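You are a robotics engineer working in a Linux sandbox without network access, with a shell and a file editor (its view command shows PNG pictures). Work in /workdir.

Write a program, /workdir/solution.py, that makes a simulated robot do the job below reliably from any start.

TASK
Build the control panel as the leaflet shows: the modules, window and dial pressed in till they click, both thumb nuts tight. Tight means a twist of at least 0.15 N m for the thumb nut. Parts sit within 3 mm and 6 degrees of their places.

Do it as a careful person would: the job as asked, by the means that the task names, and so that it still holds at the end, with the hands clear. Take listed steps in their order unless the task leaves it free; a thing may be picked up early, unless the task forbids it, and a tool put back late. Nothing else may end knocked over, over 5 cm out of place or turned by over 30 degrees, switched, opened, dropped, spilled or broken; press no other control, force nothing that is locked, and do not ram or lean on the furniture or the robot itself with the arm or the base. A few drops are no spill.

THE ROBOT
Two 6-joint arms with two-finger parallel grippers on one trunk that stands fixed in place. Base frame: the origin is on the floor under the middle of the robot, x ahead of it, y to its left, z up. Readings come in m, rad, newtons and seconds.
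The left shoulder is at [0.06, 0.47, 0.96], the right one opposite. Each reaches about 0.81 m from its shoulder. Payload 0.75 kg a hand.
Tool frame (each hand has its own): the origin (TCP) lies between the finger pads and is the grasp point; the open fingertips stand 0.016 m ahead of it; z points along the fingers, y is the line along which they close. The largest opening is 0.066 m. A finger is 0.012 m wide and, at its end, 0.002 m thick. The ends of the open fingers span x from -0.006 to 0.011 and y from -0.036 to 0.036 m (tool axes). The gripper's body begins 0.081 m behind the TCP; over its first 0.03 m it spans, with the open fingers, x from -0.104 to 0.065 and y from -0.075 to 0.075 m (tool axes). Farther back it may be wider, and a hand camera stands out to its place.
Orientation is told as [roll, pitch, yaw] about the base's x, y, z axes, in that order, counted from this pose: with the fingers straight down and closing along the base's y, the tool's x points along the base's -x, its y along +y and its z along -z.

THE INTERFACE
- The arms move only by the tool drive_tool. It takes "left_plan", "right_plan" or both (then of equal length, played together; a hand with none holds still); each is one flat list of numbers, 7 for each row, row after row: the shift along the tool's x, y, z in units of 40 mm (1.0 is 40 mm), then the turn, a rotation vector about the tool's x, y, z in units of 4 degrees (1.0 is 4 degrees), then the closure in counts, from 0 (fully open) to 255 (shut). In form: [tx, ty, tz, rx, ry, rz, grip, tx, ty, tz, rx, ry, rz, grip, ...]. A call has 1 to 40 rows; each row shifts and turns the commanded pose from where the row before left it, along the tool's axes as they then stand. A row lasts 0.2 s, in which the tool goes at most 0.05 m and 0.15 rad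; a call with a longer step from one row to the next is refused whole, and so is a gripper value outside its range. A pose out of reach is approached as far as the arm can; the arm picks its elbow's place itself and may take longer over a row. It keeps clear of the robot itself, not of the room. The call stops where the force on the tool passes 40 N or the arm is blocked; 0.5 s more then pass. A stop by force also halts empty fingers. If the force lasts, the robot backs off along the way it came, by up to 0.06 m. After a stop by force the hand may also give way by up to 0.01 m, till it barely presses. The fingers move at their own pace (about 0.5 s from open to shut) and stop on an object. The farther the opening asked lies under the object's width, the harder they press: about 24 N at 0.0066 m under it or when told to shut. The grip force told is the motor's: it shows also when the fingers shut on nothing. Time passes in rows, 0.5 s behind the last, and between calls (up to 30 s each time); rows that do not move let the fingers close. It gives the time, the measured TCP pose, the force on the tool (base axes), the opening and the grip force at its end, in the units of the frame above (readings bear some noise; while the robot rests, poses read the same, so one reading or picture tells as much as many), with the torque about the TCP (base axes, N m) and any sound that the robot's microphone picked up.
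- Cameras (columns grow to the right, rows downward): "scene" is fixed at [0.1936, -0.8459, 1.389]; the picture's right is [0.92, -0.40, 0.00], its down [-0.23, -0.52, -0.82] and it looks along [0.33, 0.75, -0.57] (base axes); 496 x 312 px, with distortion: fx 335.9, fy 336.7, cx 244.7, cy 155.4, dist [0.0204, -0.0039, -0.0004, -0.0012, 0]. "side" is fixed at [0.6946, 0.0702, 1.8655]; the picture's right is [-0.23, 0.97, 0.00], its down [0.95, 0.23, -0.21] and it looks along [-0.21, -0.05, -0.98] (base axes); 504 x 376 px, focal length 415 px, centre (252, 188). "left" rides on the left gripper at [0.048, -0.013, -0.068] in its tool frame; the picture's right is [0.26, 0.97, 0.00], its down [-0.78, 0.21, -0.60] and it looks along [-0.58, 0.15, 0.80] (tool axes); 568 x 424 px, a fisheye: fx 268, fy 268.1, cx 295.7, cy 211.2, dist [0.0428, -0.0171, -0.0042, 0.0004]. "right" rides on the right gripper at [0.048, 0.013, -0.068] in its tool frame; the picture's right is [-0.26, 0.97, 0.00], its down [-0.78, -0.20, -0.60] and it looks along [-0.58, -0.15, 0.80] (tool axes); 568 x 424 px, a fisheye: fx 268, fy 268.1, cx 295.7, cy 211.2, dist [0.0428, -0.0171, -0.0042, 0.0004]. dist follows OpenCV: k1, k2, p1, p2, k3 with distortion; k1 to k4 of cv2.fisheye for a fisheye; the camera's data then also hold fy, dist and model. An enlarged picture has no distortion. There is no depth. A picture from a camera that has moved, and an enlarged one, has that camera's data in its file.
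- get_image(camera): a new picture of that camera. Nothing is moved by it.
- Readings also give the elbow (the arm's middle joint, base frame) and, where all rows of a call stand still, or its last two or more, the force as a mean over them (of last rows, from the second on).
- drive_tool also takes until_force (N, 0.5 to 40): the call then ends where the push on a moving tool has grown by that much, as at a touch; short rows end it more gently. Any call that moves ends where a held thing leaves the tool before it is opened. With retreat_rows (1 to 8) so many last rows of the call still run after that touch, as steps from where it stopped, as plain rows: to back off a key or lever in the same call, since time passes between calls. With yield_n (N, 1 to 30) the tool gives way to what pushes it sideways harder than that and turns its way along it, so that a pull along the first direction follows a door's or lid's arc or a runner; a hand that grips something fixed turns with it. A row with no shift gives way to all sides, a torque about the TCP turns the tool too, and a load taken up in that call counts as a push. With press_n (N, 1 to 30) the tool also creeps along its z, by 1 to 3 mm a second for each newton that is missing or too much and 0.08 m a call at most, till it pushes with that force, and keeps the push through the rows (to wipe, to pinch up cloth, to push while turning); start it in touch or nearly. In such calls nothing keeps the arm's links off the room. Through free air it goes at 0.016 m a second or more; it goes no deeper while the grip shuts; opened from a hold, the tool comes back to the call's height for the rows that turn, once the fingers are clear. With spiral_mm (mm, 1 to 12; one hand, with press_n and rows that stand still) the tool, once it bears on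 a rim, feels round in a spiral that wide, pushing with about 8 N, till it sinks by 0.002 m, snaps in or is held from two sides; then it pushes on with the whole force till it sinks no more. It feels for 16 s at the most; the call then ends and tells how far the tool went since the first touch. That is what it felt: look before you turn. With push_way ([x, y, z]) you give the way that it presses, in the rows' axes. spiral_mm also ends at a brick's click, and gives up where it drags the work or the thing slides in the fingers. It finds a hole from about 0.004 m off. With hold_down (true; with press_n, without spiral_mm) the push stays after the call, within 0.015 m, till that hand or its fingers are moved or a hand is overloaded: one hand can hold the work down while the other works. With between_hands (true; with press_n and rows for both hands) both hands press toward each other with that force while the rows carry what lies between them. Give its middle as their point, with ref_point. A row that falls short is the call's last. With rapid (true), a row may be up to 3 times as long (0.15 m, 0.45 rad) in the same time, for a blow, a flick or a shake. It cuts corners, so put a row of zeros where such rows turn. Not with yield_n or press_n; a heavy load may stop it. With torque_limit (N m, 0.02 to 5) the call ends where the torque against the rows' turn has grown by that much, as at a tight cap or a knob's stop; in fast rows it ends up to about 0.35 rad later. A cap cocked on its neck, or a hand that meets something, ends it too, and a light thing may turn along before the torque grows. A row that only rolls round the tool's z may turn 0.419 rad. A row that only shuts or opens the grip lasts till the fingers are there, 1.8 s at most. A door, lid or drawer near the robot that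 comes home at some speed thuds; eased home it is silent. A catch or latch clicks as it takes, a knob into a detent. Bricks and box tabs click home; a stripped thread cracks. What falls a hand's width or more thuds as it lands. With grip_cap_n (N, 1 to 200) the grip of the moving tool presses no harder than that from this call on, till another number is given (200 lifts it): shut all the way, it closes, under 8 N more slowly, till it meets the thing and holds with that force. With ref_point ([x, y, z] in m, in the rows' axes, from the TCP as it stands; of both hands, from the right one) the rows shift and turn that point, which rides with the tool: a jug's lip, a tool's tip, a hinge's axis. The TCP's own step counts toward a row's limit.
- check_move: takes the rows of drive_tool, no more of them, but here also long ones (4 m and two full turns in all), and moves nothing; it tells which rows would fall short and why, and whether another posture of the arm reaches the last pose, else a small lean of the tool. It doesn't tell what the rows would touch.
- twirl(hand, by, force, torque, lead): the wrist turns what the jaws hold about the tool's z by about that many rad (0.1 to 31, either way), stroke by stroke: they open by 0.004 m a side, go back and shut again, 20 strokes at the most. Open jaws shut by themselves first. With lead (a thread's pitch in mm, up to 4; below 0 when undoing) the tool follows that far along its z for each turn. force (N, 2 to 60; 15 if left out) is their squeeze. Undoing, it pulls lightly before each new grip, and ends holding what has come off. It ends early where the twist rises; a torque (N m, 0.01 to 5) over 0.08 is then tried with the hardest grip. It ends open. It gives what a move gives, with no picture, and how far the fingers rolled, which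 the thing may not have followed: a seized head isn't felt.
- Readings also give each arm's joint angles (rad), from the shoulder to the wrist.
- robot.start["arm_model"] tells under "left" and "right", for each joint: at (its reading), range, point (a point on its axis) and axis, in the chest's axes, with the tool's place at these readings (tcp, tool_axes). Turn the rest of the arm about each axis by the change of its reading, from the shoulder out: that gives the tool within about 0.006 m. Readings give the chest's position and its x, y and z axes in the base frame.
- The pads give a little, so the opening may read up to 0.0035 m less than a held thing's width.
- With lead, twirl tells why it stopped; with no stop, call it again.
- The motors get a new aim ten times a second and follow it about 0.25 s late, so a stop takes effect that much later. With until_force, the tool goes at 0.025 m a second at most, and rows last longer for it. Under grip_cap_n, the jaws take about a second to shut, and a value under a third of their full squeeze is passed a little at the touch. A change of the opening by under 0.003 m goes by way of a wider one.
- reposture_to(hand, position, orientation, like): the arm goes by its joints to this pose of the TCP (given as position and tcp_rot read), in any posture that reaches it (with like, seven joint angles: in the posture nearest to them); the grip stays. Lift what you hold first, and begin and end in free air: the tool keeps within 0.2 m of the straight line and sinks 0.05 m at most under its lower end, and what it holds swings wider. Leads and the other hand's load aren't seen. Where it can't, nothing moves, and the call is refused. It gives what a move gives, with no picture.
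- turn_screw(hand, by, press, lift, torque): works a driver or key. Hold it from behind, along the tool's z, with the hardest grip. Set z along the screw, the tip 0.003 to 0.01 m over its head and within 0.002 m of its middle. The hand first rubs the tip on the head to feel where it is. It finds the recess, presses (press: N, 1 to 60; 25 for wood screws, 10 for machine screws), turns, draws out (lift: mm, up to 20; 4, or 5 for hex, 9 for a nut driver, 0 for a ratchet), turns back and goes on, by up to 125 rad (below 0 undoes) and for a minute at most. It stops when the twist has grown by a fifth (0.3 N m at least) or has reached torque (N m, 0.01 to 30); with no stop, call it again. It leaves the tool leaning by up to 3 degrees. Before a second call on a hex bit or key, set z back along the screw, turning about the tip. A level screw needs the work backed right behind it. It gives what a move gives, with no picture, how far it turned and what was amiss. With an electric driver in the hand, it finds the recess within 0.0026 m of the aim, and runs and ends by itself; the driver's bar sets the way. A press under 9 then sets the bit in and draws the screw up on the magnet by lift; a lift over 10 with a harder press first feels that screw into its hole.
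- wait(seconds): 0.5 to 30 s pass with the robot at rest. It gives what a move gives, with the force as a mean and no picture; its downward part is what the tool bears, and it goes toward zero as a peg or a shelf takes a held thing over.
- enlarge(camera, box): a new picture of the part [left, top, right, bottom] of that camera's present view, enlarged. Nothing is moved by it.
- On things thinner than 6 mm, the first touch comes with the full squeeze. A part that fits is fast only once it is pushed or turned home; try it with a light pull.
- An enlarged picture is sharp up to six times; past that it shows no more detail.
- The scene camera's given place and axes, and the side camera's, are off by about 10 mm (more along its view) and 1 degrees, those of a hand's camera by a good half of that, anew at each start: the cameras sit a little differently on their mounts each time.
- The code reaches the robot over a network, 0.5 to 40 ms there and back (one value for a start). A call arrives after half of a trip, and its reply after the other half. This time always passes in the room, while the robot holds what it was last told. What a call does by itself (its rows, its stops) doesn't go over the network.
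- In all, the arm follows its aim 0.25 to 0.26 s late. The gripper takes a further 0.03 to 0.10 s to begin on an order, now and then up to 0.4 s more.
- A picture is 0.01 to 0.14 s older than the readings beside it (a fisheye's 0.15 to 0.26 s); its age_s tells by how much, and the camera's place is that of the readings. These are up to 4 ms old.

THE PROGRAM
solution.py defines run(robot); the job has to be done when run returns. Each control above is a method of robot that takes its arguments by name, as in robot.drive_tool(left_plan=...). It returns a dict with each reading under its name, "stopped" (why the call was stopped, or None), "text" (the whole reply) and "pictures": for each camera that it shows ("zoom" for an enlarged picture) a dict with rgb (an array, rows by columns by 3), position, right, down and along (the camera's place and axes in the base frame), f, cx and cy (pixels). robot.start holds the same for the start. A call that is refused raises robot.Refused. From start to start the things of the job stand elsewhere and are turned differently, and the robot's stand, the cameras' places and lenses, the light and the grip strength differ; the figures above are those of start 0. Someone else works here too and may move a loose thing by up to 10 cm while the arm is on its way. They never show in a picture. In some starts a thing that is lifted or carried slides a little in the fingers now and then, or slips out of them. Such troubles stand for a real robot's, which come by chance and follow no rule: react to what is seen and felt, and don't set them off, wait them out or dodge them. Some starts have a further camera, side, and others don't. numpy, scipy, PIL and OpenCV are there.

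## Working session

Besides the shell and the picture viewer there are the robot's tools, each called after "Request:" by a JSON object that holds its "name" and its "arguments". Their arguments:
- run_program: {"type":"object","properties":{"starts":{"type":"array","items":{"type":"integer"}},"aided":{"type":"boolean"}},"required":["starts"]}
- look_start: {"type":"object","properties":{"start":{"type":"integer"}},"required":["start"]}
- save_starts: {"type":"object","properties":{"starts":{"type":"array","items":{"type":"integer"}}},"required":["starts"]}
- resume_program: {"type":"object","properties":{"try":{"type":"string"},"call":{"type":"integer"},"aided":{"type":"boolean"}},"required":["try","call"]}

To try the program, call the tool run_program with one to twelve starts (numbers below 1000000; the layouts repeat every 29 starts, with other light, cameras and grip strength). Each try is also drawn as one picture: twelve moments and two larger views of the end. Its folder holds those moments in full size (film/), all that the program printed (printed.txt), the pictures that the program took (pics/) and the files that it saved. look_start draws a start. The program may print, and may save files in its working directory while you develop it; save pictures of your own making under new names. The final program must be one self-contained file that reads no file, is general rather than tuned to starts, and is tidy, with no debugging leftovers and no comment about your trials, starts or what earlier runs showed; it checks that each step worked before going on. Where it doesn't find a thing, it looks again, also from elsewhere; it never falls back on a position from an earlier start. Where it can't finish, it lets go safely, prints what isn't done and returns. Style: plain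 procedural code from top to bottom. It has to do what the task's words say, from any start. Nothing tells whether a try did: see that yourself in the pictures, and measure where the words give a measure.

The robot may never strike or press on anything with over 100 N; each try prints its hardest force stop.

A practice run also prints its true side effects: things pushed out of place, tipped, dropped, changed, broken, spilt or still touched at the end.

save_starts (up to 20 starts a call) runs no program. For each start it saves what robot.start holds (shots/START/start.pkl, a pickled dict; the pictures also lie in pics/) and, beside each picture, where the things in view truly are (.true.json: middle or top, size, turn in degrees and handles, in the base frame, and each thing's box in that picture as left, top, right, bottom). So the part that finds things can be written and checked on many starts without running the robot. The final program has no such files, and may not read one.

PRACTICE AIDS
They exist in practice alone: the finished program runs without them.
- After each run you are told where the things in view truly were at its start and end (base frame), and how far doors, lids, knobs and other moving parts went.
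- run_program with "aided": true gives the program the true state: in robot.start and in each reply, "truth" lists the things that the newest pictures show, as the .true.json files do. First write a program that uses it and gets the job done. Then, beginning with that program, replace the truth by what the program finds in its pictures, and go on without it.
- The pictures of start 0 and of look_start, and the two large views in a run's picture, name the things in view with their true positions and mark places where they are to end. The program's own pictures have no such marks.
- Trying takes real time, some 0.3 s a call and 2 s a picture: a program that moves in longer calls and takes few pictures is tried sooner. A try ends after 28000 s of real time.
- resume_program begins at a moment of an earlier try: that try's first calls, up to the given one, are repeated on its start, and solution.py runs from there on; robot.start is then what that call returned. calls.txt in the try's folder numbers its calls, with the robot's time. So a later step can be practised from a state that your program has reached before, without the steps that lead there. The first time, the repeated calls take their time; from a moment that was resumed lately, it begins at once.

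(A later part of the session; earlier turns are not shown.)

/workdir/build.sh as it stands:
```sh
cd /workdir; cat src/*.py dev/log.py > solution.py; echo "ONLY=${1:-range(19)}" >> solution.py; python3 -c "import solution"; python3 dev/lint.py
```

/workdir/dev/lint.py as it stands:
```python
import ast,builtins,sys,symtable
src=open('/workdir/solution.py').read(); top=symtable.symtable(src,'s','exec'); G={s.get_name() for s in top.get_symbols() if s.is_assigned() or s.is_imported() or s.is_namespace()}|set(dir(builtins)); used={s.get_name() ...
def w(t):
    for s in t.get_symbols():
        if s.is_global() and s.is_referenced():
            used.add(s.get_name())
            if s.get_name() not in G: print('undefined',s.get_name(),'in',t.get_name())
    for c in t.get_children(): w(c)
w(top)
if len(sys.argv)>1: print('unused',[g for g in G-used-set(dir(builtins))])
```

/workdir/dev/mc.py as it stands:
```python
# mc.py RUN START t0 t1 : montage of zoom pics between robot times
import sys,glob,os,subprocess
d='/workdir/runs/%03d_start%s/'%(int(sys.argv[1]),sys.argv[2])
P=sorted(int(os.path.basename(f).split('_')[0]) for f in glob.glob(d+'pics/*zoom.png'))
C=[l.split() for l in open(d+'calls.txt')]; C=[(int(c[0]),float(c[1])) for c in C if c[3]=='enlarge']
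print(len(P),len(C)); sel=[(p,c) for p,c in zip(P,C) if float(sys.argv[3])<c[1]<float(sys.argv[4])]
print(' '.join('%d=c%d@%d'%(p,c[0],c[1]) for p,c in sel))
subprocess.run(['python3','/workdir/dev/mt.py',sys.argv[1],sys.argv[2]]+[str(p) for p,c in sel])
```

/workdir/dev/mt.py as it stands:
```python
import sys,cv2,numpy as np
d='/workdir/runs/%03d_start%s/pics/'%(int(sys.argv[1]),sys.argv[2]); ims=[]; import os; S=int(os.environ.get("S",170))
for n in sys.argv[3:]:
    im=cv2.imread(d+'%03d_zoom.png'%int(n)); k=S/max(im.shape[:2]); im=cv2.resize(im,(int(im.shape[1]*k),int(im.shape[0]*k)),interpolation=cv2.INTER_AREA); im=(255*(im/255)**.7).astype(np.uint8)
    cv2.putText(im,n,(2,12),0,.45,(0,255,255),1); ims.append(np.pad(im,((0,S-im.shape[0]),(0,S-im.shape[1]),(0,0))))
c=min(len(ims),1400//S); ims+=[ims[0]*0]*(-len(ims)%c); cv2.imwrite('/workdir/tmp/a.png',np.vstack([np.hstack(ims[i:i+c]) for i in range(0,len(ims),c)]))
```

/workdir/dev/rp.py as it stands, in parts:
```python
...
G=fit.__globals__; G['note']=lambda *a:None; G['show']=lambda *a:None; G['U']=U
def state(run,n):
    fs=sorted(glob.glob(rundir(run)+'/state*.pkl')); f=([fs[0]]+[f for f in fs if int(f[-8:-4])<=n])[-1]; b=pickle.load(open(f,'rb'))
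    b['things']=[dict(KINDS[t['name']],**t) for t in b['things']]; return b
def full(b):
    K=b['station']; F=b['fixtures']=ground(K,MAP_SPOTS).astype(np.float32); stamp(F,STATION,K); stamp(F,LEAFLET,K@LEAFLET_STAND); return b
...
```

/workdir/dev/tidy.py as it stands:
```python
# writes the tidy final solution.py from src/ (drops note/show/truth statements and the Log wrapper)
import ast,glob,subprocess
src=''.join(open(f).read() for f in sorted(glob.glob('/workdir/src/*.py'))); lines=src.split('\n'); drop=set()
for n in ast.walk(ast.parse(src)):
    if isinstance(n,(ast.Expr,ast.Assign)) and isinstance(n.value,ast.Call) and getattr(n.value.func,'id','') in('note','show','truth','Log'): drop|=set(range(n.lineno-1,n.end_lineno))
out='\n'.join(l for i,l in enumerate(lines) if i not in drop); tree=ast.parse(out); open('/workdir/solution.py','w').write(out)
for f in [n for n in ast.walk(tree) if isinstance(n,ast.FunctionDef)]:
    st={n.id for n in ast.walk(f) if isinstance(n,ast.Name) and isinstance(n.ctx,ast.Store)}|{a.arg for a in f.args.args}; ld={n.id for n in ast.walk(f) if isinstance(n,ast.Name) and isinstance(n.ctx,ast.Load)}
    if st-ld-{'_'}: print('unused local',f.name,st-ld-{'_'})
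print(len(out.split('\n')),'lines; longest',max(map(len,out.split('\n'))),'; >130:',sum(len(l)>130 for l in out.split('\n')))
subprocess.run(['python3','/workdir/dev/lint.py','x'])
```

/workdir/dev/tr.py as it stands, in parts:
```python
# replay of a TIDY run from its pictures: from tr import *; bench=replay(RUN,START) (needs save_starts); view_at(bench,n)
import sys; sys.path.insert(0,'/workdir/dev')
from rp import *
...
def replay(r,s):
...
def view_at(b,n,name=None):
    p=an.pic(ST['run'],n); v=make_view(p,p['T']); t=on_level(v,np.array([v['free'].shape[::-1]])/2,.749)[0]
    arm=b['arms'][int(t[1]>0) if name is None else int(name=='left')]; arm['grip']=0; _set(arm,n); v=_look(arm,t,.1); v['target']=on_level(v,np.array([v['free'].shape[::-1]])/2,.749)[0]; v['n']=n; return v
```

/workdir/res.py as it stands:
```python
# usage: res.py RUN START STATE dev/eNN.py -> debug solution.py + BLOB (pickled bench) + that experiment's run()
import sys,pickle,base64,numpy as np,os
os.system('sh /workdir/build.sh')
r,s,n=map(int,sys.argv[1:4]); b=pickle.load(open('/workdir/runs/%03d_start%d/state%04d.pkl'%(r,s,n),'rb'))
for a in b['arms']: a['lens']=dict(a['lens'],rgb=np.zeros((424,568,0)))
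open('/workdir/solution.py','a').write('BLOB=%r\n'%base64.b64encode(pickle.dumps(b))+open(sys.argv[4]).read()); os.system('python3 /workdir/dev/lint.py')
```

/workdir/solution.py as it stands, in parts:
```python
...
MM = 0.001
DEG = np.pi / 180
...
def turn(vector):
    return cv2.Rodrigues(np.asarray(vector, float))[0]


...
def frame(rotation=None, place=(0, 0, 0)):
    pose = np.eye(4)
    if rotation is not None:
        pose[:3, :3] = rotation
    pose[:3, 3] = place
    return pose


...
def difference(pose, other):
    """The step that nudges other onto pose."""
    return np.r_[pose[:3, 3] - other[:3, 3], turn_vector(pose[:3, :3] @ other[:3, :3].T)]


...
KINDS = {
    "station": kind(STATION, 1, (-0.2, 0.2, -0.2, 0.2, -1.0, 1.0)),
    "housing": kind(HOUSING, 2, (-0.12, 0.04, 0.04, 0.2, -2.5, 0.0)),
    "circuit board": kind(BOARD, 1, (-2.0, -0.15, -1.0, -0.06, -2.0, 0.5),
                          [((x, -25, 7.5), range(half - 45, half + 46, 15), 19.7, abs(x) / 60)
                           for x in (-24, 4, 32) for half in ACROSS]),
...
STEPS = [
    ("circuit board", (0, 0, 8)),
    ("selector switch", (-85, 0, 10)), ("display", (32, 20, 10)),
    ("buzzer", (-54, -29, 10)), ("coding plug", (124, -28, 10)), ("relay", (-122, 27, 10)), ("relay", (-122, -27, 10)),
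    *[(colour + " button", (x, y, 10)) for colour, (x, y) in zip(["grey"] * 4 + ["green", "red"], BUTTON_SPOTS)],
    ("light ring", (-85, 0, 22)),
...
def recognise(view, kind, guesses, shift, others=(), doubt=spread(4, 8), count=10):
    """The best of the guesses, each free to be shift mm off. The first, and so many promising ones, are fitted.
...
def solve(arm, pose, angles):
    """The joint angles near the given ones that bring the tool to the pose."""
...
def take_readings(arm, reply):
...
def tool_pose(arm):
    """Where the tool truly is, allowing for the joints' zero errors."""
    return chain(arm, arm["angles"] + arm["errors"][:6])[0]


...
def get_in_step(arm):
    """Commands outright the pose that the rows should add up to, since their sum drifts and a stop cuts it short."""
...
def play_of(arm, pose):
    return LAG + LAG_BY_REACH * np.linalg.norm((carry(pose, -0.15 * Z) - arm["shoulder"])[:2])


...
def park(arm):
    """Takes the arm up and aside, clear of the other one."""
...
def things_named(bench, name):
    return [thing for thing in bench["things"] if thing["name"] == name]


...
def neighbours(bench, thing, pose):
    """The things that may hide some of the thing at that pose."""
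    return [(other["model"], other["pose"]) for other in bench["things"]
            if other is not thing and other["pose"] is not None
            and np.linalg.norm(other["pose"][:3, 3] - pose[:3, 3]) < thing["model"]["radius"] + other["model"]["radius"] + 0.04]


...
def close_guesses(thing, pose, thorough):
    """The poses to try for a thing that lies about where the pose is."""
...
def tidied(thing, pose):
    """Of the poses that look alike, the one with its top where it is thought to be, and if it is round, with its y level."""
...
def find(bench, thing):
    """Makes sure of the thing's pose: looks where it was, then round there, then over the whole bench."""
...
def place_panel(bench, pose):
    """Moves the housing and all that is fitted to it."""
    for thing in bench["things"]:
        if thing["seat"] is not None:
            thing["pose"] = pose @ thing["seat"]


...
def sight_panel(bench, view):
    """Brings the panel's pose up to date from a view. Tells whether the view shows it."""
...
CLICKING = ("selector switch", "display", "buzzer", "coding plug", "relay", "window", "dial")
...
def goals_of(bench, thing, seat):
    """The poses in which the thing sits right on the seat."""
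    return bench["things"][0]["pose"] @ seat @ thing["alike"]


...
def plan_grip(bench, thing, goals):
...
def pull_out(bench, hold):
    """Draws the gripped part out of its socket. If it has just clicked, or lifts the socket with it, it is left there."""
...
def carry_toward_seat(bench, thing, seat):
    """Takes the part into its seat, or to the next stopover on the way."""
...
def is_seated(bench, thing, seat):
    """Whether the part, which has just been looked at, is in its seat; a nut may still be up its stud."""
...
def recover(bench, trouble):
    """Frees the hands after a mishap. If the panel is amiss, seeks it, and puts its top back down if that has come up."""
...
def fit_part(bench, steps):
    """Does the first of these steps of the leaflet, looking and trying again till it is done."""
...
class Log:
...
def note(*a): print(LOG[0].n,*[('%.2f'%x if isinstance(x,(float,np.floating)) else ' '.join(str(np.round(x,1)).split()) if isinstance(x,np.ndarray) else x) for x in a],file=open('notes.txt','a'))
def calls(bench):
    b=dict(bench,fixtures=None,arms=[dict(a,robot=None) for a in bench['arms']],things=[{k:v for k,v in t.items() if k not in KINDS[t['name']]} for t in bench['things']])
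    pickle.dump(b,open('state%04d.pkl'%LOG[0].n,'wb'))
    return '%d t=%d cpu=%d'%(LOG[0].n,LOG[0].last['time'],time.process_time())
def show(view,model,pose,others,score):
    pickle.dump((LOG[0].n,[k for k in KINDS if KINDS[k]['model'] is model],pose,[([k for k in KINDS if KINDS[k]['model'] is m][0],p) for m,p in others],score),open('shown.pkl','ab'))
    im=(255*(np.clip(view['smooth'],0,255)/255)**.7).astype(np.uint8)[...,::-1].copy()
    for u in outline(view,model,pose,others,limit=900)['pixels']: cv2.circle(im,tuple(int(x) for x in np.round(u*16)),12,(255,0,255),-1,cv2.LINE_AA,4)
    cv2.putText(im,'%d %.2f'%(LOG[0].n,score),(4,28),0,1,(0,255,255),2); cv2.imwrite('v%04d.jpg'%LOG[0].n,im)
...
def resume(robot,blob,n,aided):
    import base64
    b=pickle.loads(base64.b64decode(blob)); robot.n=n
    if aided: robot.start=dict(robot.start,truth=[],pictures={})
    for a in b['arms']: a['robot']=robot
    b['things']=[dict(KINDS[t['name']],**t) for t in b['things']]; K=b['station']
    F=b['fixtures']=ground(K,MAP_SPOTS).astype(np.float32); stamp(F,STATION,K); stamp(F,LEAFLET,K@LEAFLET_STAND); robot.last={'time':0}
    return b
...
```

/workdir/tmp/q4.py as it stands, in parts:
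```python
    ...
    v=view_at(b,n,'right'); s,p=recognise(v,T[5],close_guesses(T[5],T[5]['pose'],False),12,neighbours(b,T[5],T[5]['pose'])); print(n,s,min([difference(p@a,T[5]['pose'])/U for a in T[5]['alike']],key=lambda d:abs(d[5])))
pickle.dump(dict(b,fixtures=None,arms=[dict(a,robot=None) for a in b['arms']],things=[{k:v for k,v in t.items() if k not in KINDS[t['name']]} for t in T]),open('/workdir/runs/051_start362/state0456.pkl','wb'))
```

View /workdir/tmp/a.png

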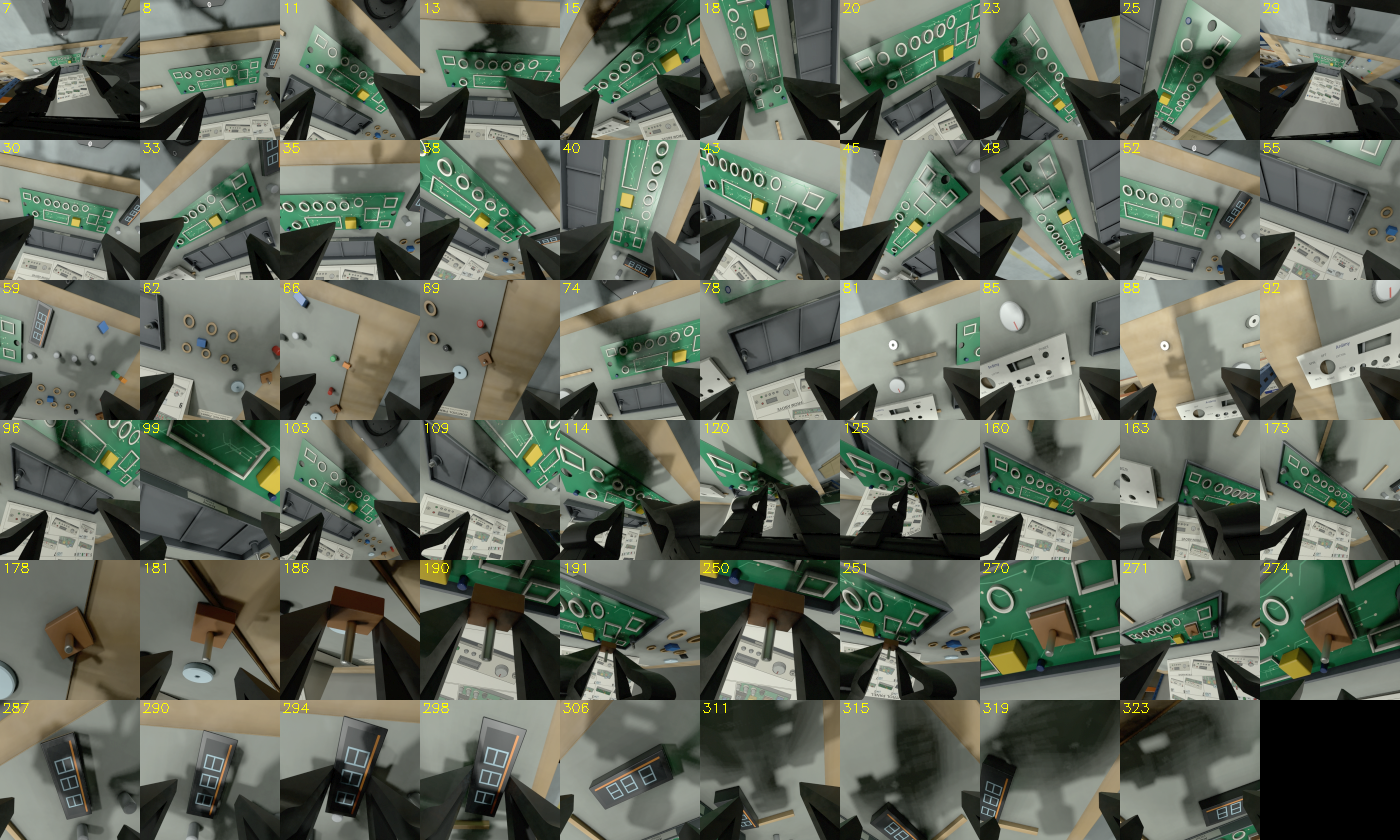

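```bash
cd /workdir; sed -n '/^def green_patch/,$p' src/50_looking.py; for s in 319 321 323 325 328 330; do grep " arm \[" runs/050_start$s/notes.txt | cut -c1-120; done
```

```text
def green_patch(view):
    """Poses at which the largest green patch of the picture could be the board, or as much of it as is free of glare."""
    red, green, blue = np.log(view["smooth"] + 6).transpose(2, 0, 1)
    lit = green > np.median(green)
    patch = (green - red > np.median((green - red)[lit]) + 0.2) & (green - blue > np.median((green - blue)[lit]) + 0.1)
    labels, count = ndimage.label(ndimage.binary_closing(ndimage.binary_opening(patch), iterations=4))
    if not count:
        return []
    pixels = np.argwhere(labels == 1 + np.argmax(np.bincount(labels.ravel())[1:]))[:, ::-1]
    middle, sides, angle = cv2.minAreaRect(on_level(view, pixels, BENCH_GUESS + 0.01)[:, :2].astype(np.float32))
    yaw = angle * DEG + (np.pi / 2 if sides[1] > sides[0] else 0)
    eye, middle, slack = view["pose"][:3, 3], np.array([*middle, BENCH_GUESS + 0.01]), abs(0.296 - max(sides)) / 2
    spots = [middle + way * turn(Z * yaw)[:, 0] for way in np.linspace(-slack, slack, 2 + int(slack / 0.02))]
    spots.append(eye + (middle - eye) * 0.296 / max(*sides, 0.25))
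    return [frame(turn(Z * (yaw + half)), spot) for spot in spots for half in (0, np.pi)]


def calibrate(arms, sightings, board):
    """The joints' zero errors, the cameras' mounting errors and the board's pose that explain the sightings."""
    scale = np.r_[np.tile(np.r_[np.array([2, 1, 1, 3, 3, 3]) * DEG, [6 * MM] * 3, [0.7 * DEG] * 3], len(arms)),
                  [50 * MM] * 3, 2 * DEG, 2 * DEG, 20 * DEG]
    level = frame(turn(Z * yaw_of(board)), board[:3, 3])

    def misfits(x):
        x = x * scale
        result = []
        for k, angles, seen, weights in sightings:
            errors = x[12 * k:12 * k + 12]
            camera = camera_mount(arms[k], errors)
            if angles is not None:
                camera = inverse(nudged(level, x[-6:])) @ chain(arms[k], angles + errors[:6])[0] @ camera
            misfit = weights @ difference(camera @ seen, np.eye(4))
            result.append(misfit / (1 + misfit @ misfit / 25) ** 0.25)
        return np.r_[np.concatenate(result), x / scale]

    start = np.r_[np.concatenate([arm["errors"] for arm in arms]), difference(board, level)]
    x = least_squares(misfits, start / scale, max_nfev=8).x * scale
    for k, arm in enumerate(arms):
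        arm["errors"] = x[12 * k:12 * k + 12]
    return nudged(level, x[-6:])


def sighting(view, found, noise):
    """A fitted pose in the camera's frame, and weights for its misfit in the thing's own axes."""
    axes = np.kron(np.eye(2), found["pose"][:3, :3])
    doubt = np.linalg.inv(axes.T @ found["information"] @ axes + np.eye(6)) + noise
    return inverse(view["pose"]) @ found["pose"], np.linalg.cholesky(np.linalg.inv(doubt)).T


def sight_fingers(arm, views):
    """Sightings of the fingers in (view, gap) pairs, at the one place that suits all the views best."""
    pairs = [(dict(view, pose=arm["mount"], free=np.ones_like(view["free"]), maps={}), finger_shape(gap)) for view, gap in views]
    guesses = [seek(*pair, np.eye(4), shift, 0, tilt=0.7)["pose"] for pair in pairs for shift in (8, 16)]
    fits = max(([fit(*pair, guess, spread(2, 0.5), reach=6) for pair in pairs] for guess in guesses),
               key=lambda fits: sum(found["share"] for found in fits))
    note(" fingers", np.array([10 * found["share"] for found in fits]))
    return [sighting(view, found, spread(0.15, 0.1)) for (view, _), found in zip(pairs, fits) if found["share"] > 0.7]


def find_board(arm):
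    for aside, twist in ((0, 45), (0.1, 0), (-0.1, 0), (0, 90), (0.2, 45), (-0.2, 45), (0.35, 80), (-0.35, 80)):
        target = np.array([0.45, aside, BENCH_GUESS])
        move(arm, viewpoint(arm, target, 0.34, np.sign(arm["shoulder"][1]) * twist), rest=2)
        guesses = green_patch(look(arm, target, 0.4))
        if guesses:
            view = look(arm, np.vstack([carry(guess, BOARD["corners"]) for guess in guesses]), 0.03)
            found = max((seek(view, BOARD, guess, 25, 4) for guess in guesses), key=lambda f: f["share"])
            note("board", found["share"])
            if found["share"] > 0.72:
                return found["pose"]
    raise RuntimeError("the circuit board isn't found")


def calibrate_arms(arms):
    """Each hand looks at the board and at its own fingers from several sides. Gives the board's pose."""
    sightings = []
    for arm in arms[::-1]:
        park(arm)
    for k, arm in enumerate(arms):
        park(arms[1 - k])
        side = np.sign(arm["shoulder"][1])
        expected = find_board(arm)
        board = board if k else expected
        good, views = 0, []
        for n, (distance, twist, lean, roll, slant) in enumerate(CALIBRATION_VIEWS):
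            arm["grip"] = 90 * (n % 2)
            target = expected[:3, 3] + side * 0.05 * Y
            move(arm, viewpoint(arm, target, distance, side * twist, lean, side * roll, slant), rest=2)
            view = look(arm, [target, carry(tool_pose(arm), np.array([-0.06, 0, 0.12]))], 0.12)
            views.append((view, arm["gap"]))
            found = seek(view, BOARD, expected, *((20, 3) if good < 3 else (8, 0)))
            if found["share"] > 0.55:
                sightings.append((k, arm["angles"], *sighting(view, found, spread(0.5, 0.13))))
                expected = board = calibrate(arms, sightings, board)
                good += 1
        fingers = sight_fingers(arm, views)
        note("good views", good)
        if good < 4 or not fingers:
            raise RuntimeError(f"the {arm['name']} hand doesn't see the circuit board and its fingers well enough")
        sightings += [(k, None, *seen) for seen in fingers]
        board = calibrate(arms, sightings, board)
    return board
78 arm [-0.1 0.4 -0.3 0. -1.7 -4.9] [ 6.5 -4.3 -2.5 0.1 0.1 0.2] [142.8 164.9 162.1]
78 arm [-0.3 -0.3 0.4 1.9 -2.6 -0.2] [ 6.8 -2.2 -7.2 0. -0.4 0.1] [117.5 87.7 65.2]
76 arm [-0.5 -0.2 0.3 -0.4 0.6 -3.5] [ 5.9 3.9 -15.5 -0.3 -0.3 0.6] [122.8 136.1 127.8]
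76 arm [-1.1 -0.4 0.2 4.7 -1.3 -1.4] [-8.3 -2.6 10.1 -0.4 0.4 -0.2] [88.4 98.4 95.2]
76 arm [ 3. 0.3 0.1 -6.3 -0.4 3. ] [ 3.1 5.1 -4.6 0.3 0.1 0.4] [149.5 163.6 152.3]
76 arm [-0.9 -0. 0.4 1.9 2. -0.3] [ 0.4 2.9 -0.1 0.1 -0.2 0. ] [ 98.3 109.5 102.1]
76 arm [-0.6 -0.1 0.2 2.4 1.4 -1.2] [ 3.9 -1.7 -2.1 -1. -0.1 0.4] [139. 150.6 144.1]
76 arm [ 1.2 0. 0.3 -3.1 1.2 2.4] [-6.9 3.4 3.6 -0.2 0.3 -0.9] [102.4 110.5 103.5]
76 arm [ 1.6 0.3 0.2 -3.1 0.2 1.6] [-6.5 0.4 2. -0. -0.4 0.4] [138.9 156.4 149.7]
76 arm [ 1.7 0.2 0.3 -3.4 -0.3 1.6] [ 6. 1.4 -2.4 0.3 0.1 0.3] [114.8 125.9 121.1]
76 arm [-0.1 -0.2 -0.1 0.6 -0.5 -5.1] [ 4. -6.7 0.6 0.3 0.1 0.1] [142.6 156.2 146.5]
76 arm [-1.3 -0.4 0.1 2.7 0.3 -1.4] [ 2.9 -5.2 -7.9 0.1 0.4 -0.2] [106.3 116.9 109.6]
```

```bash
cd /workdir; cat > tmp/q5.py <<'E'
import sys; sys.path.insert(0,'/workdir/dev')
from tr import *
b=replay(51,362)
T=b['things']; T[0]['seat']=np.eye(4)
for t,(n,p) in zip(T[1:5],STEPS[:4]): t['seat']=frame(None,np.array(p)*MM)
place_panel(b,frame(turn(Z*-97*DEG),[.557,-.04,b['station'][2,3]]))
G['note']=print
for n in (504,504): print(sight_panel(b,view_at(b,n,'right')))
T[5]['pose']=T[0]['pose']@frame(None,np.array(STEPS[4][1])*MM); T[5]['handled']=True
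for n in (503,507,515):
    v=view_at(b,n,'right'); s,p=recognise(v,T[5],close_guesses(T[5],T[5]['pose'],False),12,neighbours(b,T[5],T[5]['pose'])); p=tidied(T[5],p); print(n,s,min([difference(p@a,T[5]['pose'])/U for a in T[5]['alike']],key=lambda d:abs(d[5])))
pickle.dump(dict(b,fixtures=None,arms=[dict(a,robot=None) for a in b['arms']],things=[{k:v for k,v in t.items() if k not in KINDS[t['name']]} for t in T]),open('/workdir/runs/051_start362/state0456.pkl','wb'))
E
python3 tmp/q5.py | cut -c1-150
cat > dev/e27.py <<'E'
def run(robot):
    robot=Log(robot); bench=resume(robot,BLOB,456,False); bench['sounds'][:]=[]
    for arm in bench['arms']:
        arm['waiting']=arm['name']=='left'; arm['grip']=0; arm['sounds']=bench['sounds']; take_readings(arm,robot.start); arm['lag']=play_of(arm,tool_pose(arm)).mean(0); get_in_step(arm)
    try:
        fit_part(bench,STEPS[4:]); fit_part(bench,STEPS[5:])
        # now try to draw out parts that have clicked: must end with the board in place
        for name,k in (('coding plug',4),('relay',5),('display',2)):
            t=[t for t in things_named(bench,name) if t['seat'] is not None][0]; seat=t['seat']; t['seat']=None; bench['sounds'][:]=[]
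            note('X PULL',name)
            try:
                find(bench,t); carry_toward_seat(bench,t,seat)
            except RuntimeError as e: recover(bench,e)
            note('X sounds',bench['sounds']); find(bench,t); note('X seated',is_seated(bench,t,seat)); t['seat']=seat
    except Exception:
        note(__import__('traceback').format_exc())
    calls(bench); print('done')
    for arm in bench['arms']: park(arm)
E
python3 res.py 51 362 456 dev/e27.py
```

```text
 panel 0.7845325605308253 [ 1.9  0.   1.7  0.  -0.2  0.4]
True
 panel 0.8333295493250154 [-0.2  0.1  1.4  0.  -0.1  0.1]
True
503 0.9599887241751731 [-1.2 -0.2  3.6  1.8 -0.1  0.2]
507 0.9253101201068467 [-0.1  0.5  1.6  1.9 -3.2  0.5]
515 0.9298100340303596 [-0.   0.6  2.2 -0.1 -2.3  1. ]
```

Request:
{"name": "resume_program", "arguments": {"try": "051_start362", "call": 456}}

```text
start 362: the program ran to its end; ended at 1017 s after 246 calls; force stops 0; side effects: none; picture: runs/053_start362/film.png
truly, at the start (base frame, m): panel housing middle [0.58, -0.028, 0.771], turned -91.0 degrees; circuit board middle [0.445, -0.022, 0.767], turned -91.0 degrees; grey push button middle [0.448, 0.212, 0.764], turned -47.0 degrees; grey push button middle [0.446, 0.256, 0.764], turned 42.0 degrees; grey push button middle [0.433, 0.299, 0.764], turned -43.0 degrees; grey push button middle [0.466, 0.152, 0.764], turned 5.0 degrees; green push button middle [0.461, 0.383, 0.764], turned 98.0 degrees; red push button middle [0.557, 0.388, 0.764], turned 103.0 degrees; light ring middle [0.684, 0.35, 0.754], turned 79.0 degrees; fascia middle [0.622, -0.39, 0.759], turned 94.0 degrees; display module middle [0.401, 0.167, 0.758], turned 169.0 degrees; selector switch middle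 [0.629, 0.413, 0.767], turned -142.0 degrees; relay middle [0.589, 0.216, 0.757], turned 93.0 degrees; relay middle [0.367, 0.303, 0.757], turned -122.0 degrees; coding plug middle [0.472, 0.418, 0.757], turned 74.0 degrees; buzzer middle [0.625, 0.315, 0.756], turned 143.0 degrees
truly, at the end (base frame, m): panel housing middle [0.543, 0.003, 0.771], turned -88.0 degrees; circuit board middle [0.543, 0.004, 0.766], turned -88.0 degrees; grey push button middle [0.448, 0.212, 0.764], turned -47.0 degrees; grey push button middle [0.446, 0.256, 0.764], turned 42.0 degrees; grey push button middle [0.433, 0.299, 0.764], turned -43.0 degrees; grey push button middle [0.466, 0.152, 0.764], turned 5.0 degrees; green push button middle [0.461, 0.383, 0.764], turned 98.0 degrees; red push button middle [0.557, 0.388, 0.764], turned 103.0 degrees; light ring middle [0.684, 0.35, 0.754], turned 79.0 degrees; fascia middle [0.622, -0.39, 0.759], turned 94.0 degrees; display module middle [0.564, -0.028, 0.768], turned -88.0 degrees; selector switch middle [0.541, 0.089, 0.777], turned -88.0 degrees; relay middle [0.567, 0.126, 0.768], turned 92.0 degrees; relay middle [0.367, 0.303, 0.757], turned -122.0 degrees; coding plug middle [0.519, -0.121, 0.768], turned 92.0 degrees; buzzer middle [0.513, 0.057, 0.766], turned -30.0 degrees
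done
```

```bash
cd /workdir; grep -v "approach\|  *down \|astray" runs/053_start362/notes.txt | sed 's/  */ /g' | cut -c1-140
```

```text
458 STEP 4 coding plug 0 call 458 t=744 cpu=0
461 examine coding plug right 0.78 [-1.1 -1.1 3.3] tilt 2.74 foot 14.21
462 panel 0.88 [-0.1 -0.1 1. 0. -0.2 0.1]
462 seated? [-1.3 -0.9 3.9] [2.8 0.2 0.9]
462 tap coding plug 0.01
465 hover 0.91 [ 0.7 0.2 -1.1 0.8 -0.5 0.2]
469 press [2.7 0.4 4.4] [ -2. -13. 5. 2. -8. 2.]
470 press [2.6 0.3 4.2] [ -2. -13. 7. 2. -10. 2.]
471 press [2.4 0.2 3.5] [ -2. -13. 7. 2. -10. 2.]
472 press [ 2.4 -0. 2.1] [ -2. -15. 9. 2. -10. 3.]
473 press [ 2.3 -0.1 1.9] [ -2. -16. 14. 2. -15. 3.]
474 press [ 1. -1. -0.3] [ -1. -14. 5. 1. -11. 3.]
475 press [ 1. -1. -0.8] [ -1. -17. 11. 1. -16. 3.]
476 TEXT heard: snap
476 press [ 1.2 -0.7 -2.7] [ -2. -18. 9. 1. -9. 2.]
478 DONE coding plug ['due', 'snap']
478 STEP 5 relay 0 call 478 t=761 cpu=1
482 examine relay left 0.90 [-0.5 1. 2.2] tilt 1.65 foot 2.17
482 TROUBLE there is no way to grip the relay
482 STEP 5 relay 1 call 482 t=768 cpu=2
485 examine relay left 0.88 [ 0.4 -0.6 -1.2] tilt 0.73 foot 1.19
485 TROUBLE there is no way to grip the relay
485 STEP 5 relay 2 call 485 t=771 cpu=2
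488 examine relay left 0.89 [0.2 0.2 0. ] tilt 0.53 foot 1.25
488 TROUBLE there is no way to grip the relay
488 STEP 5 relay 3 call 488 t=773 cpu=3
491 examine relay left 0.87 [-0.3 0. 0. ] tilt 0.76 foot 1.22
491 TROUBLE there is no way to grip the relay
491 STEP 5 relay 4 call 491 t=776 cpu=3
494 examine relay left 0.88 [ 0.3 -0.1 -0.2] tilt 0.67 foot 1.05
494 TROUBLE there is no way to grip the relay
494 STEP 5 relay 5 call 494 t=779 cpu=4
497 examine relay left 0.88 [-0.3 -0. -0. ] tilt 0.58 foot 1.04
497 TROUBLE there is no way to grip the relay
497 STEP 5 relay 6 call 497 t=783 cpu=5
497 slide panel right 0.33 0.14 [19.6 45.2 0. ] [12.6 45.8 0. 0. -0. 2.9]
500 panel 0.92 [-0.3 -0.4 0.8 -0.1 -0.2 0. ]
502 gap 4.80 6.00
513 panel 0.85 [10.7 -0.1 1.3 -0.1 -0.2 -4.6]
513 slid panel [38.2 16.9 0. ] [-19.4 28.6 -0.2 0.2 0. 0.6]
513 slide panel left 1.31 -0.14 [-50.3 35.6 0. ] [-28.2 35.8 0. 0. 0. 9.2]
517 panel 0.88 [ 0. 1.6 1.4 0.2 -0.2 0. ]
524 gap 4.90 6.00
531 panel 0.91 [-2.1 1. 0.7 0. -0.1 -1.4]
531 slid panel [-50.6 33.4 -0. ] [ 2.2 -0.5 0.6 -0.1 -0.1 1.4]
531 slide panel right 0.63 0.14 [-15. -0.1 0. ] [-8.3 0.2 0. -0. 0. -2.8]
534 panel 0.91 [ 2.5 -0.7 0.5 -0.2 -0.2 0. ]
536 gap 4.80 6.00
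544 panel 0.91 [-2.5 -0. 0.4 0. -0.1 -0.1]
544 slid panel [-12.2 -1.1 -0. ] [-1.5 1.7 0.3 -0. 0. -0.4]
547 examine relay left 0.87 [ 0.2 -0.1 -0. ] tilt 0.39 foot 1.03
547 plan left 0.99 lean 15.04 width 20.00 stretch 540.27
550 hover 0.98 [-0. 0.4 0.4 0.7 -2. 0.6]
553 gap 18.90 20.00
555 hold 0.96 [-0.8 0.1 -1.1 0.3 1. -0.4]
555 seat cost 0.83 detour 4.00
558 hold 0.98 [ 0. -0. -0. 0. 0.1 0.1]
559 panel 0.85 [-0.3 -0.1 1.4 -0.1 -0.2 -0.1]
567 try relay 0 0 lean 16 -4.45 ['due']
570 STEP 5 relay 7 call 570 t=875 cpu=8
573 examine relay left 0.89 [-0.8 -0.2 -0.1] tilt 0.53 foot 11.64
574 panel 0.90 [-0.2 0.1 0.9 -0.1 -0.1 0. ]
574 seated? [ 0.6 -0.4 1. ] [0.3 0.4 1.1]
574 tap relay 0.51
577 hover 0.95 [-0.3 0.3 2.1 0.3 -1.2 -0.8]
590 press [ 3.5 -2.8 9.7] [ 2. -45. 11. -0. -13. 4.]
591 press [ 2.8 -2.6 6.7] [ 2. -46. 5. -1. -7. 5.]
592 press [ 1.6 -1.9 4.6] [ 2. -42. -5. -1. -2. 4.]
593 press [ 1.4 -1.8 4.8] [ 2. -42. -3. -1. -4. 5.]
594 press [ 0.7 -1.3 3.3] [ 2. -39. -11. -1. 1. 4.]
595 press [ 0.4 -1. 2.2] [ 2. -41. -8. -1. -3. 5.]
596 press [ 0.4 -1. 2.4] [ 2. -39. -8. -1. -2. 5.]
597 press [-0.1 -0.8 0.8] [ 2. -39. -11. -0. 1. 4.]
598 press [-0.4 -0.6 0.4] [ 2. -38. -11. -0. -0. 4.]
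599 press [ 0. -0.9 0.6] [ 2. -39. -7. -0. -1. 4.]
600 press [-0.7 -0.4 -0.5] [ 2. -39. -7. -1. -4. 4.]
601 press [-0.8 -0.3 -0.8] [ 2. -38. -9. -0. -1. 4.]
602 press [-0.9 -0.3 -0.9] [ 2. -36. -10. 0. 0. 4.]
603 press [-0.9 -0.4 -0.9] [ 1. -38. -4. 0. -4. 4.]
604 press [-0.7 -0.4 -0.8] [ 2. -39. 1. 0. -7. 4.]
605 press [-0.5 -0.6 -1. ] [ 1. -39. 3. 0. -7. 4.]
606 press [-0.9 -0.4 -1.4] [ 2. -37. 4. -1. -8. 7.]
607 TEXT heard: snap
607 press [-1.3 0. -2.1] [ 1. -32. -2. 1. -2. 5.]
609 DONE relay ['due', 'snap']
609 X PULL coding plug
612 examine coding plug right 0.86 [ 2. -1.2 0.4] tilt 2.21 foot 11.20
615 hover 0.98 [ 0.5 0.6 -0.4 -0.1 -1. -0.4]
622 gap 16.80 18.00
625 gauge [0.1 5.9 0.9]
625 plan right 0.29 lean 8.16 width 18.00 stretch 568.41
628 hover 0.97 [-0.4 1. -0.1 -0.1 0.5 0. ]
630 gap 16.80 18.00
631 TEXT heard: pop
632 panel 0.79 [ 1.9 0. 0.1 -0. -0.4 0.3]
634 hold 0.95 [ 0.1 -0.4 0.9 0. 2.4 -0.1]
634 seat cost 0.19 detour 2.82
637 hold 0.95 [-0. 0. 0.1 0.1 0.1 -0.1]
638 panel 0.89 [-0.2 -0.6 0.3 -0.1 -0.2 -0.2]
645 try coding plug 0 0 lean 7 -5.20 ['pop']
648 X sounds ['pop']
651 examine coding plug right 0.88 [-0.6 0.2 1.5] tilt 4.40 foot 11.11
652 panel 0.87 [-2.5 -1.6 2.1 -0.1 0.2 -0.3]
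652 seated? [ 1.2 1. -0.7] [1.7 4.3 1. ]
652 X seated True
652 X PULL relay
656 examine relay left 0.91 [ 0.6 1.7 -1.9] tilt 0.77 foot 9.88
659 hover 0.93 [-0.3 1.1 1.5 0.6 0.6 -0.4]
663 gap 13.70 15.00
666 gauge [5.2 0.2 1.2]
666 plan left 1.14 lean 15.16 width 20.00 stretch 575.66
669 hover 0.89 [-6.2 -1.7 1.8 -2. -0.3 -0. ]
671 gap 19.00 20.00
672 TEXT heard: pop
673 panel 0.78 [-2.4 2.2 1. -0. -0.1 1.1]
675 hold 0.97 [-1.6 0.4 3.1 -0.3 -0.7 0.4]
675 seat cost 0.61 detour 3.93
678 hold 0.98 [-0.2 -0.1 0.2 -0.1 0.1 0.1]
679 panel 0.87 [-0.2 -0.2 1.2 -0.2 -0.3 -0.1]
687 try relay 0 0 lean 14 -4.29 ['pop']
690 X sounds ['pop']
693 examine relay left 0.87 [-1.2 -0.2 -0. ] tilt 0.28 foot 11.90
694 panel 0.90 [-0.2 0.2 0.9 -0.2 -0. 0.1]
694 seated? [ 0.4 -0.3 1.4] [0.5 0. 1.5]
694 X seated True
694 X PULL display
697 examine display left 0.94 [ 1.6 0.7 -0.6] tilt 0.66 foot 10.02
697 TROUBLE there is no way to grip the display
697 X sounds []
700 examine display left 0.93 [-0.4 -0.3 0.2] tilt 0.63 foot 10.20
701 panel 0.87 [ 1. 0.9 0.2 -0. -0.2 -0.2]
701 seated? [ 0.3 -0.3 0.3] [0.5 0.2 0.6]
701 X seated True
```

```bash
cd /workdir; S=430 python3 dev/mt.py 51 362 479 522 525
```

```text
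(no output)
```

View /workdir/tmp/a.png

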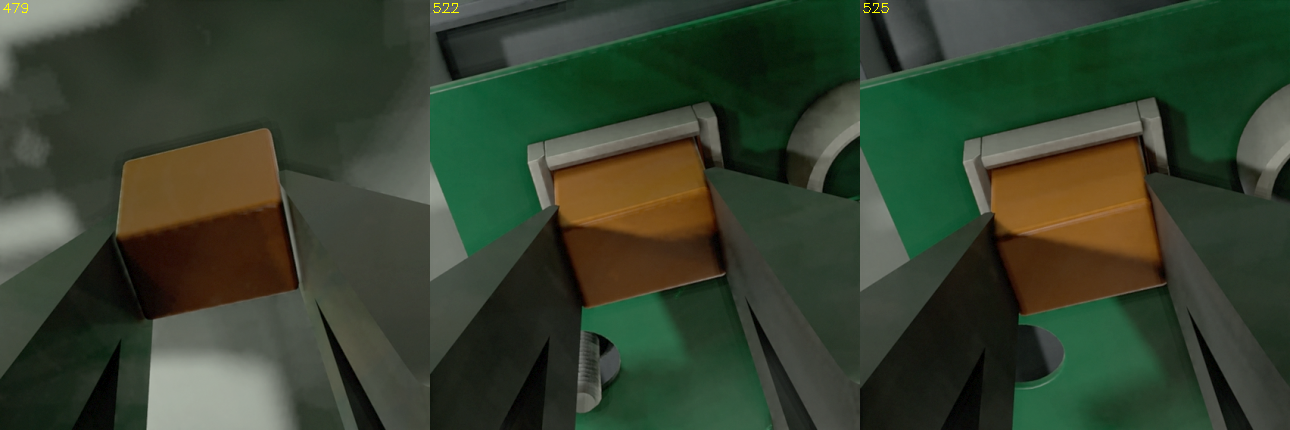

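```bash
cd /workdir; S=87 python3 dev/mc.py 51 355 135 1800 > tmp/o.txt; wc -w tmp/o.txt
```

```text
204 tmp/o.txt
```

View /workdir/tmp/a.png

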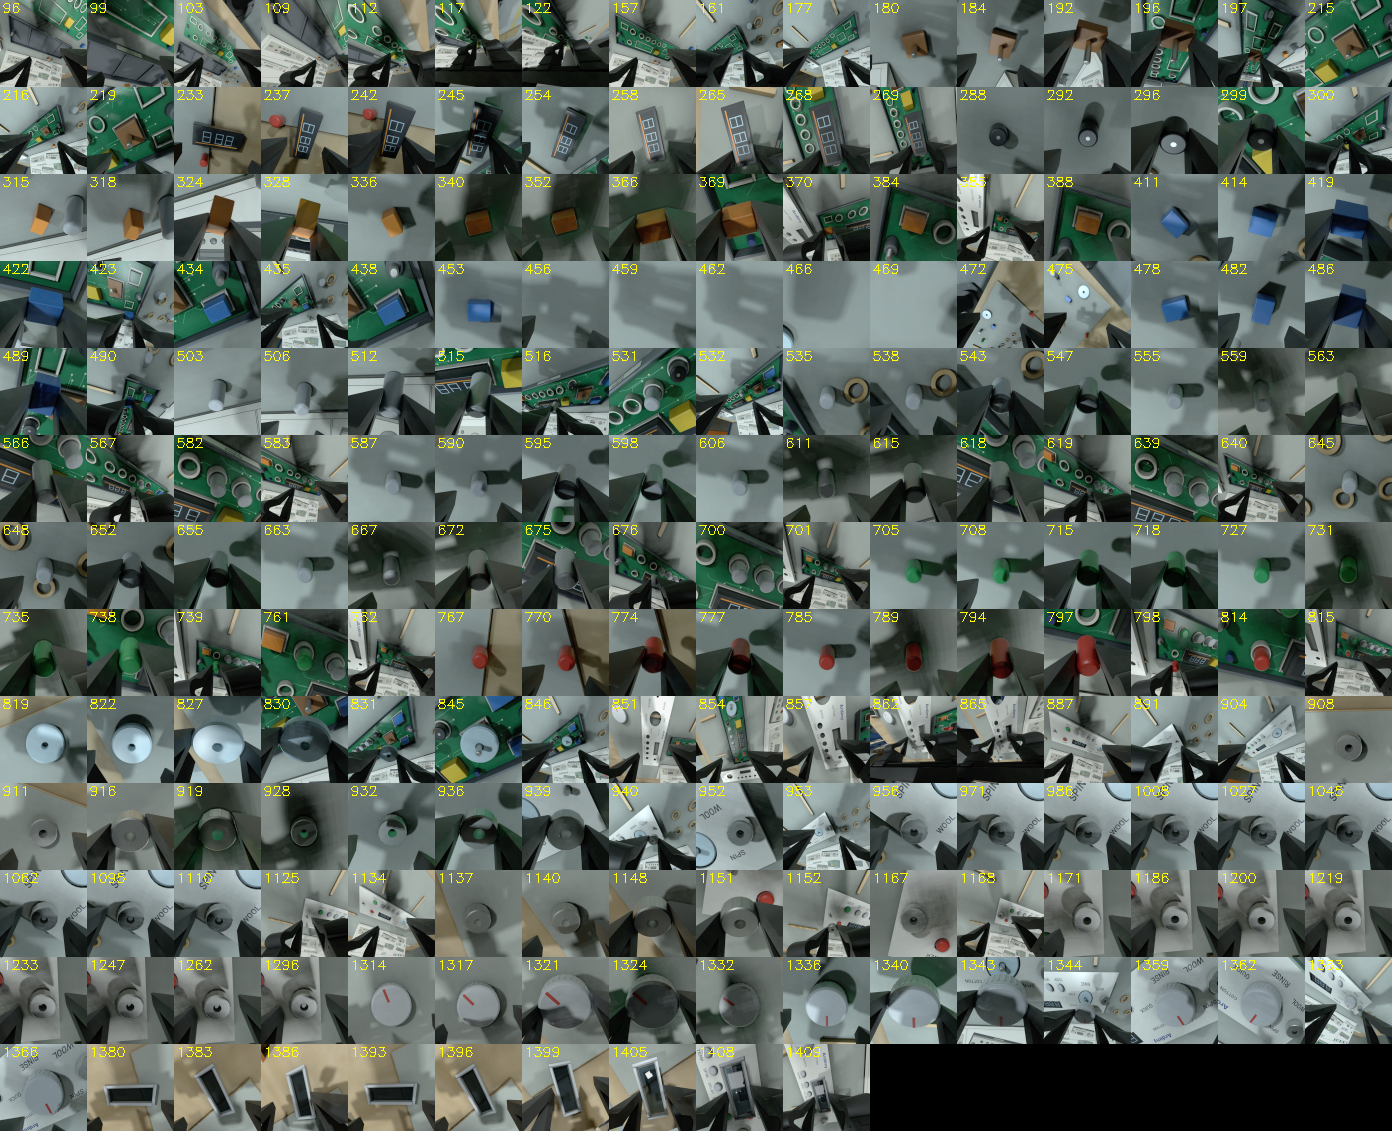

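```bash
cd /workdir; python3 dev/tidy.py; diff solution_tidy_051.py solution.py | head -90; cat > tmp/q6.py <<'E'
# dry run of pull_out's refusing branches
import sys; sys.path.insert(0,'/workdir/dev')
from rp import *
run=(50,325); b=full(state(run,330)); 
t=[t for t in b['things'] if t['seat'] is not None and t['name'] in CLICKING][-1]; seat=t['seat']; t['seat']=None; print(t['name'])
calls=[]
def fake(arm,aims,rest=0,**k):
    if len(aims): arm['angles']=aims[-1]-arm['lag']
    calls.append(round(tool_pose(arm)[2,3]/MM)); return {}
G['drive']=fake; G['look']=lambda *a:None; G['sight_panel']=lambda *a:False; G['tap']=lambda *a:calls.append('tap')
for sounds in (['due'],['due','snap']):
    t['pose']=b['things'][0]['pose']@seat
    b['sounds'][:]=sounds; h=plan_grip(b,t,goals_of(b,t,seat)); a=h['arm']
    for _ in range(5): a['angles']=solve(a,t['pose']@h['reach'],a['angles'])
    b['hold']=h; calls.clear(); print(round(tool_pose(a)[2,3]/MM))
    try: pull_out(b,h)
    except RuntimeError as e: print(e,calls,b['hold'])
E
cp solution.py solution_tidy_054.py; rm -rf src_054; cp -r src src_054; python3 tmp/q6.py; cmp solution.py solution_tidy_054.py; grep -c "note(\|show(\|Log\|truth\|pickle\|BLOB" solution.py
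```

```text
unused ['run']
2600 lines; longest 130 ; >130: 0
1963a1964,1973
> def press_home(bench, thing):
>     """Presses the part while a click is missing, and again as long as that makes a sound."""
>     for _ in range(3):
>         heard = len(bench["sounds"])
>         if thing["name"] in CLICKING and clicks_missing(bench):
>             tap(bench, thing)
>         if len(bench["sounds"]) == heard:
>             break
> 
> 
2030c2040,2053
< def pick_up(bench, hold):
---
> def pull_out(bench, hold):
>     """Draws the gripped part out of its socket. If it has just clicked, or lifts the socket with it, it is left there."""
>     arm, thing, start = hold["arm"], hold["thing"], tool_pose(hold["arm"])
>     if not has_clicked(bench):
>         lift(arm, 0.021, 2)
>         if not has_clicked(bench) and sight_panel(bench, look(arm, middle_of(thing), 0.11)):
>             return
>         move(arm, shifted(start, 8 * MM * Z), shifted(start, MM * Z), pace=0.15, rest=1)
>     release(bench, arm, opening(hold["width"], 3))
>     press_home(bench, thing)
>     raise RuntimeError(f"the {thing['name']} sticks fast in the panel")
> 
> 
> def pick_up(bench, hold, in_socket=False):
2036c2059,2061
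<     lift(hold["arm"], 0.03, 2)
---
>     if in_socket:
>         pull_out(bench, hold)
>     lift(hold["arm"], 0.012 if in_socket else 0.03, 2)
2059a2085,2086
>     if has_clicked(bench):
>         return
2068c2095
<     pick_up(bench, hold)
---
>     pick_up(bench, hold, thing["name"] in CLICKING and is_near(thing, carry(goal, thing["model"]["middle"]), 0.01))
2432,2441d2458
< def press_home(bench, thing):
<     """Presses the part while a click is missing, and again as long as that makes a sound."""
<     for _ in range(3):
<         heard = len(bench["sounds"])
<         if thing["name"] in CLICKING and clicks_missing(bench):
<             tap(bench, thing)
<         if len(bench["sounds"]) == heard:
<             break
< 
< 
2527c2544
<     bench["sounds"][:] = ["due"] * (name in CLICKING)
---
>     bench["sounds"][:], reason = ["due"] * (name in CLICKING), "it doesn't go home"
2537a2555
>             reason = str(trouble)
2540c2558
<         raise LookupError(f"the {name} can't be fitted")
---
>         raise LookupError(f"the {name} can't be fitted ({reason})")
coding plug
785
the coding plug sticks fast in the panel [820, 781, 786, 786, 834, 'tap'] None
785
the coding plug sticks fast in the panel [789, 789, 838] None
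0
```

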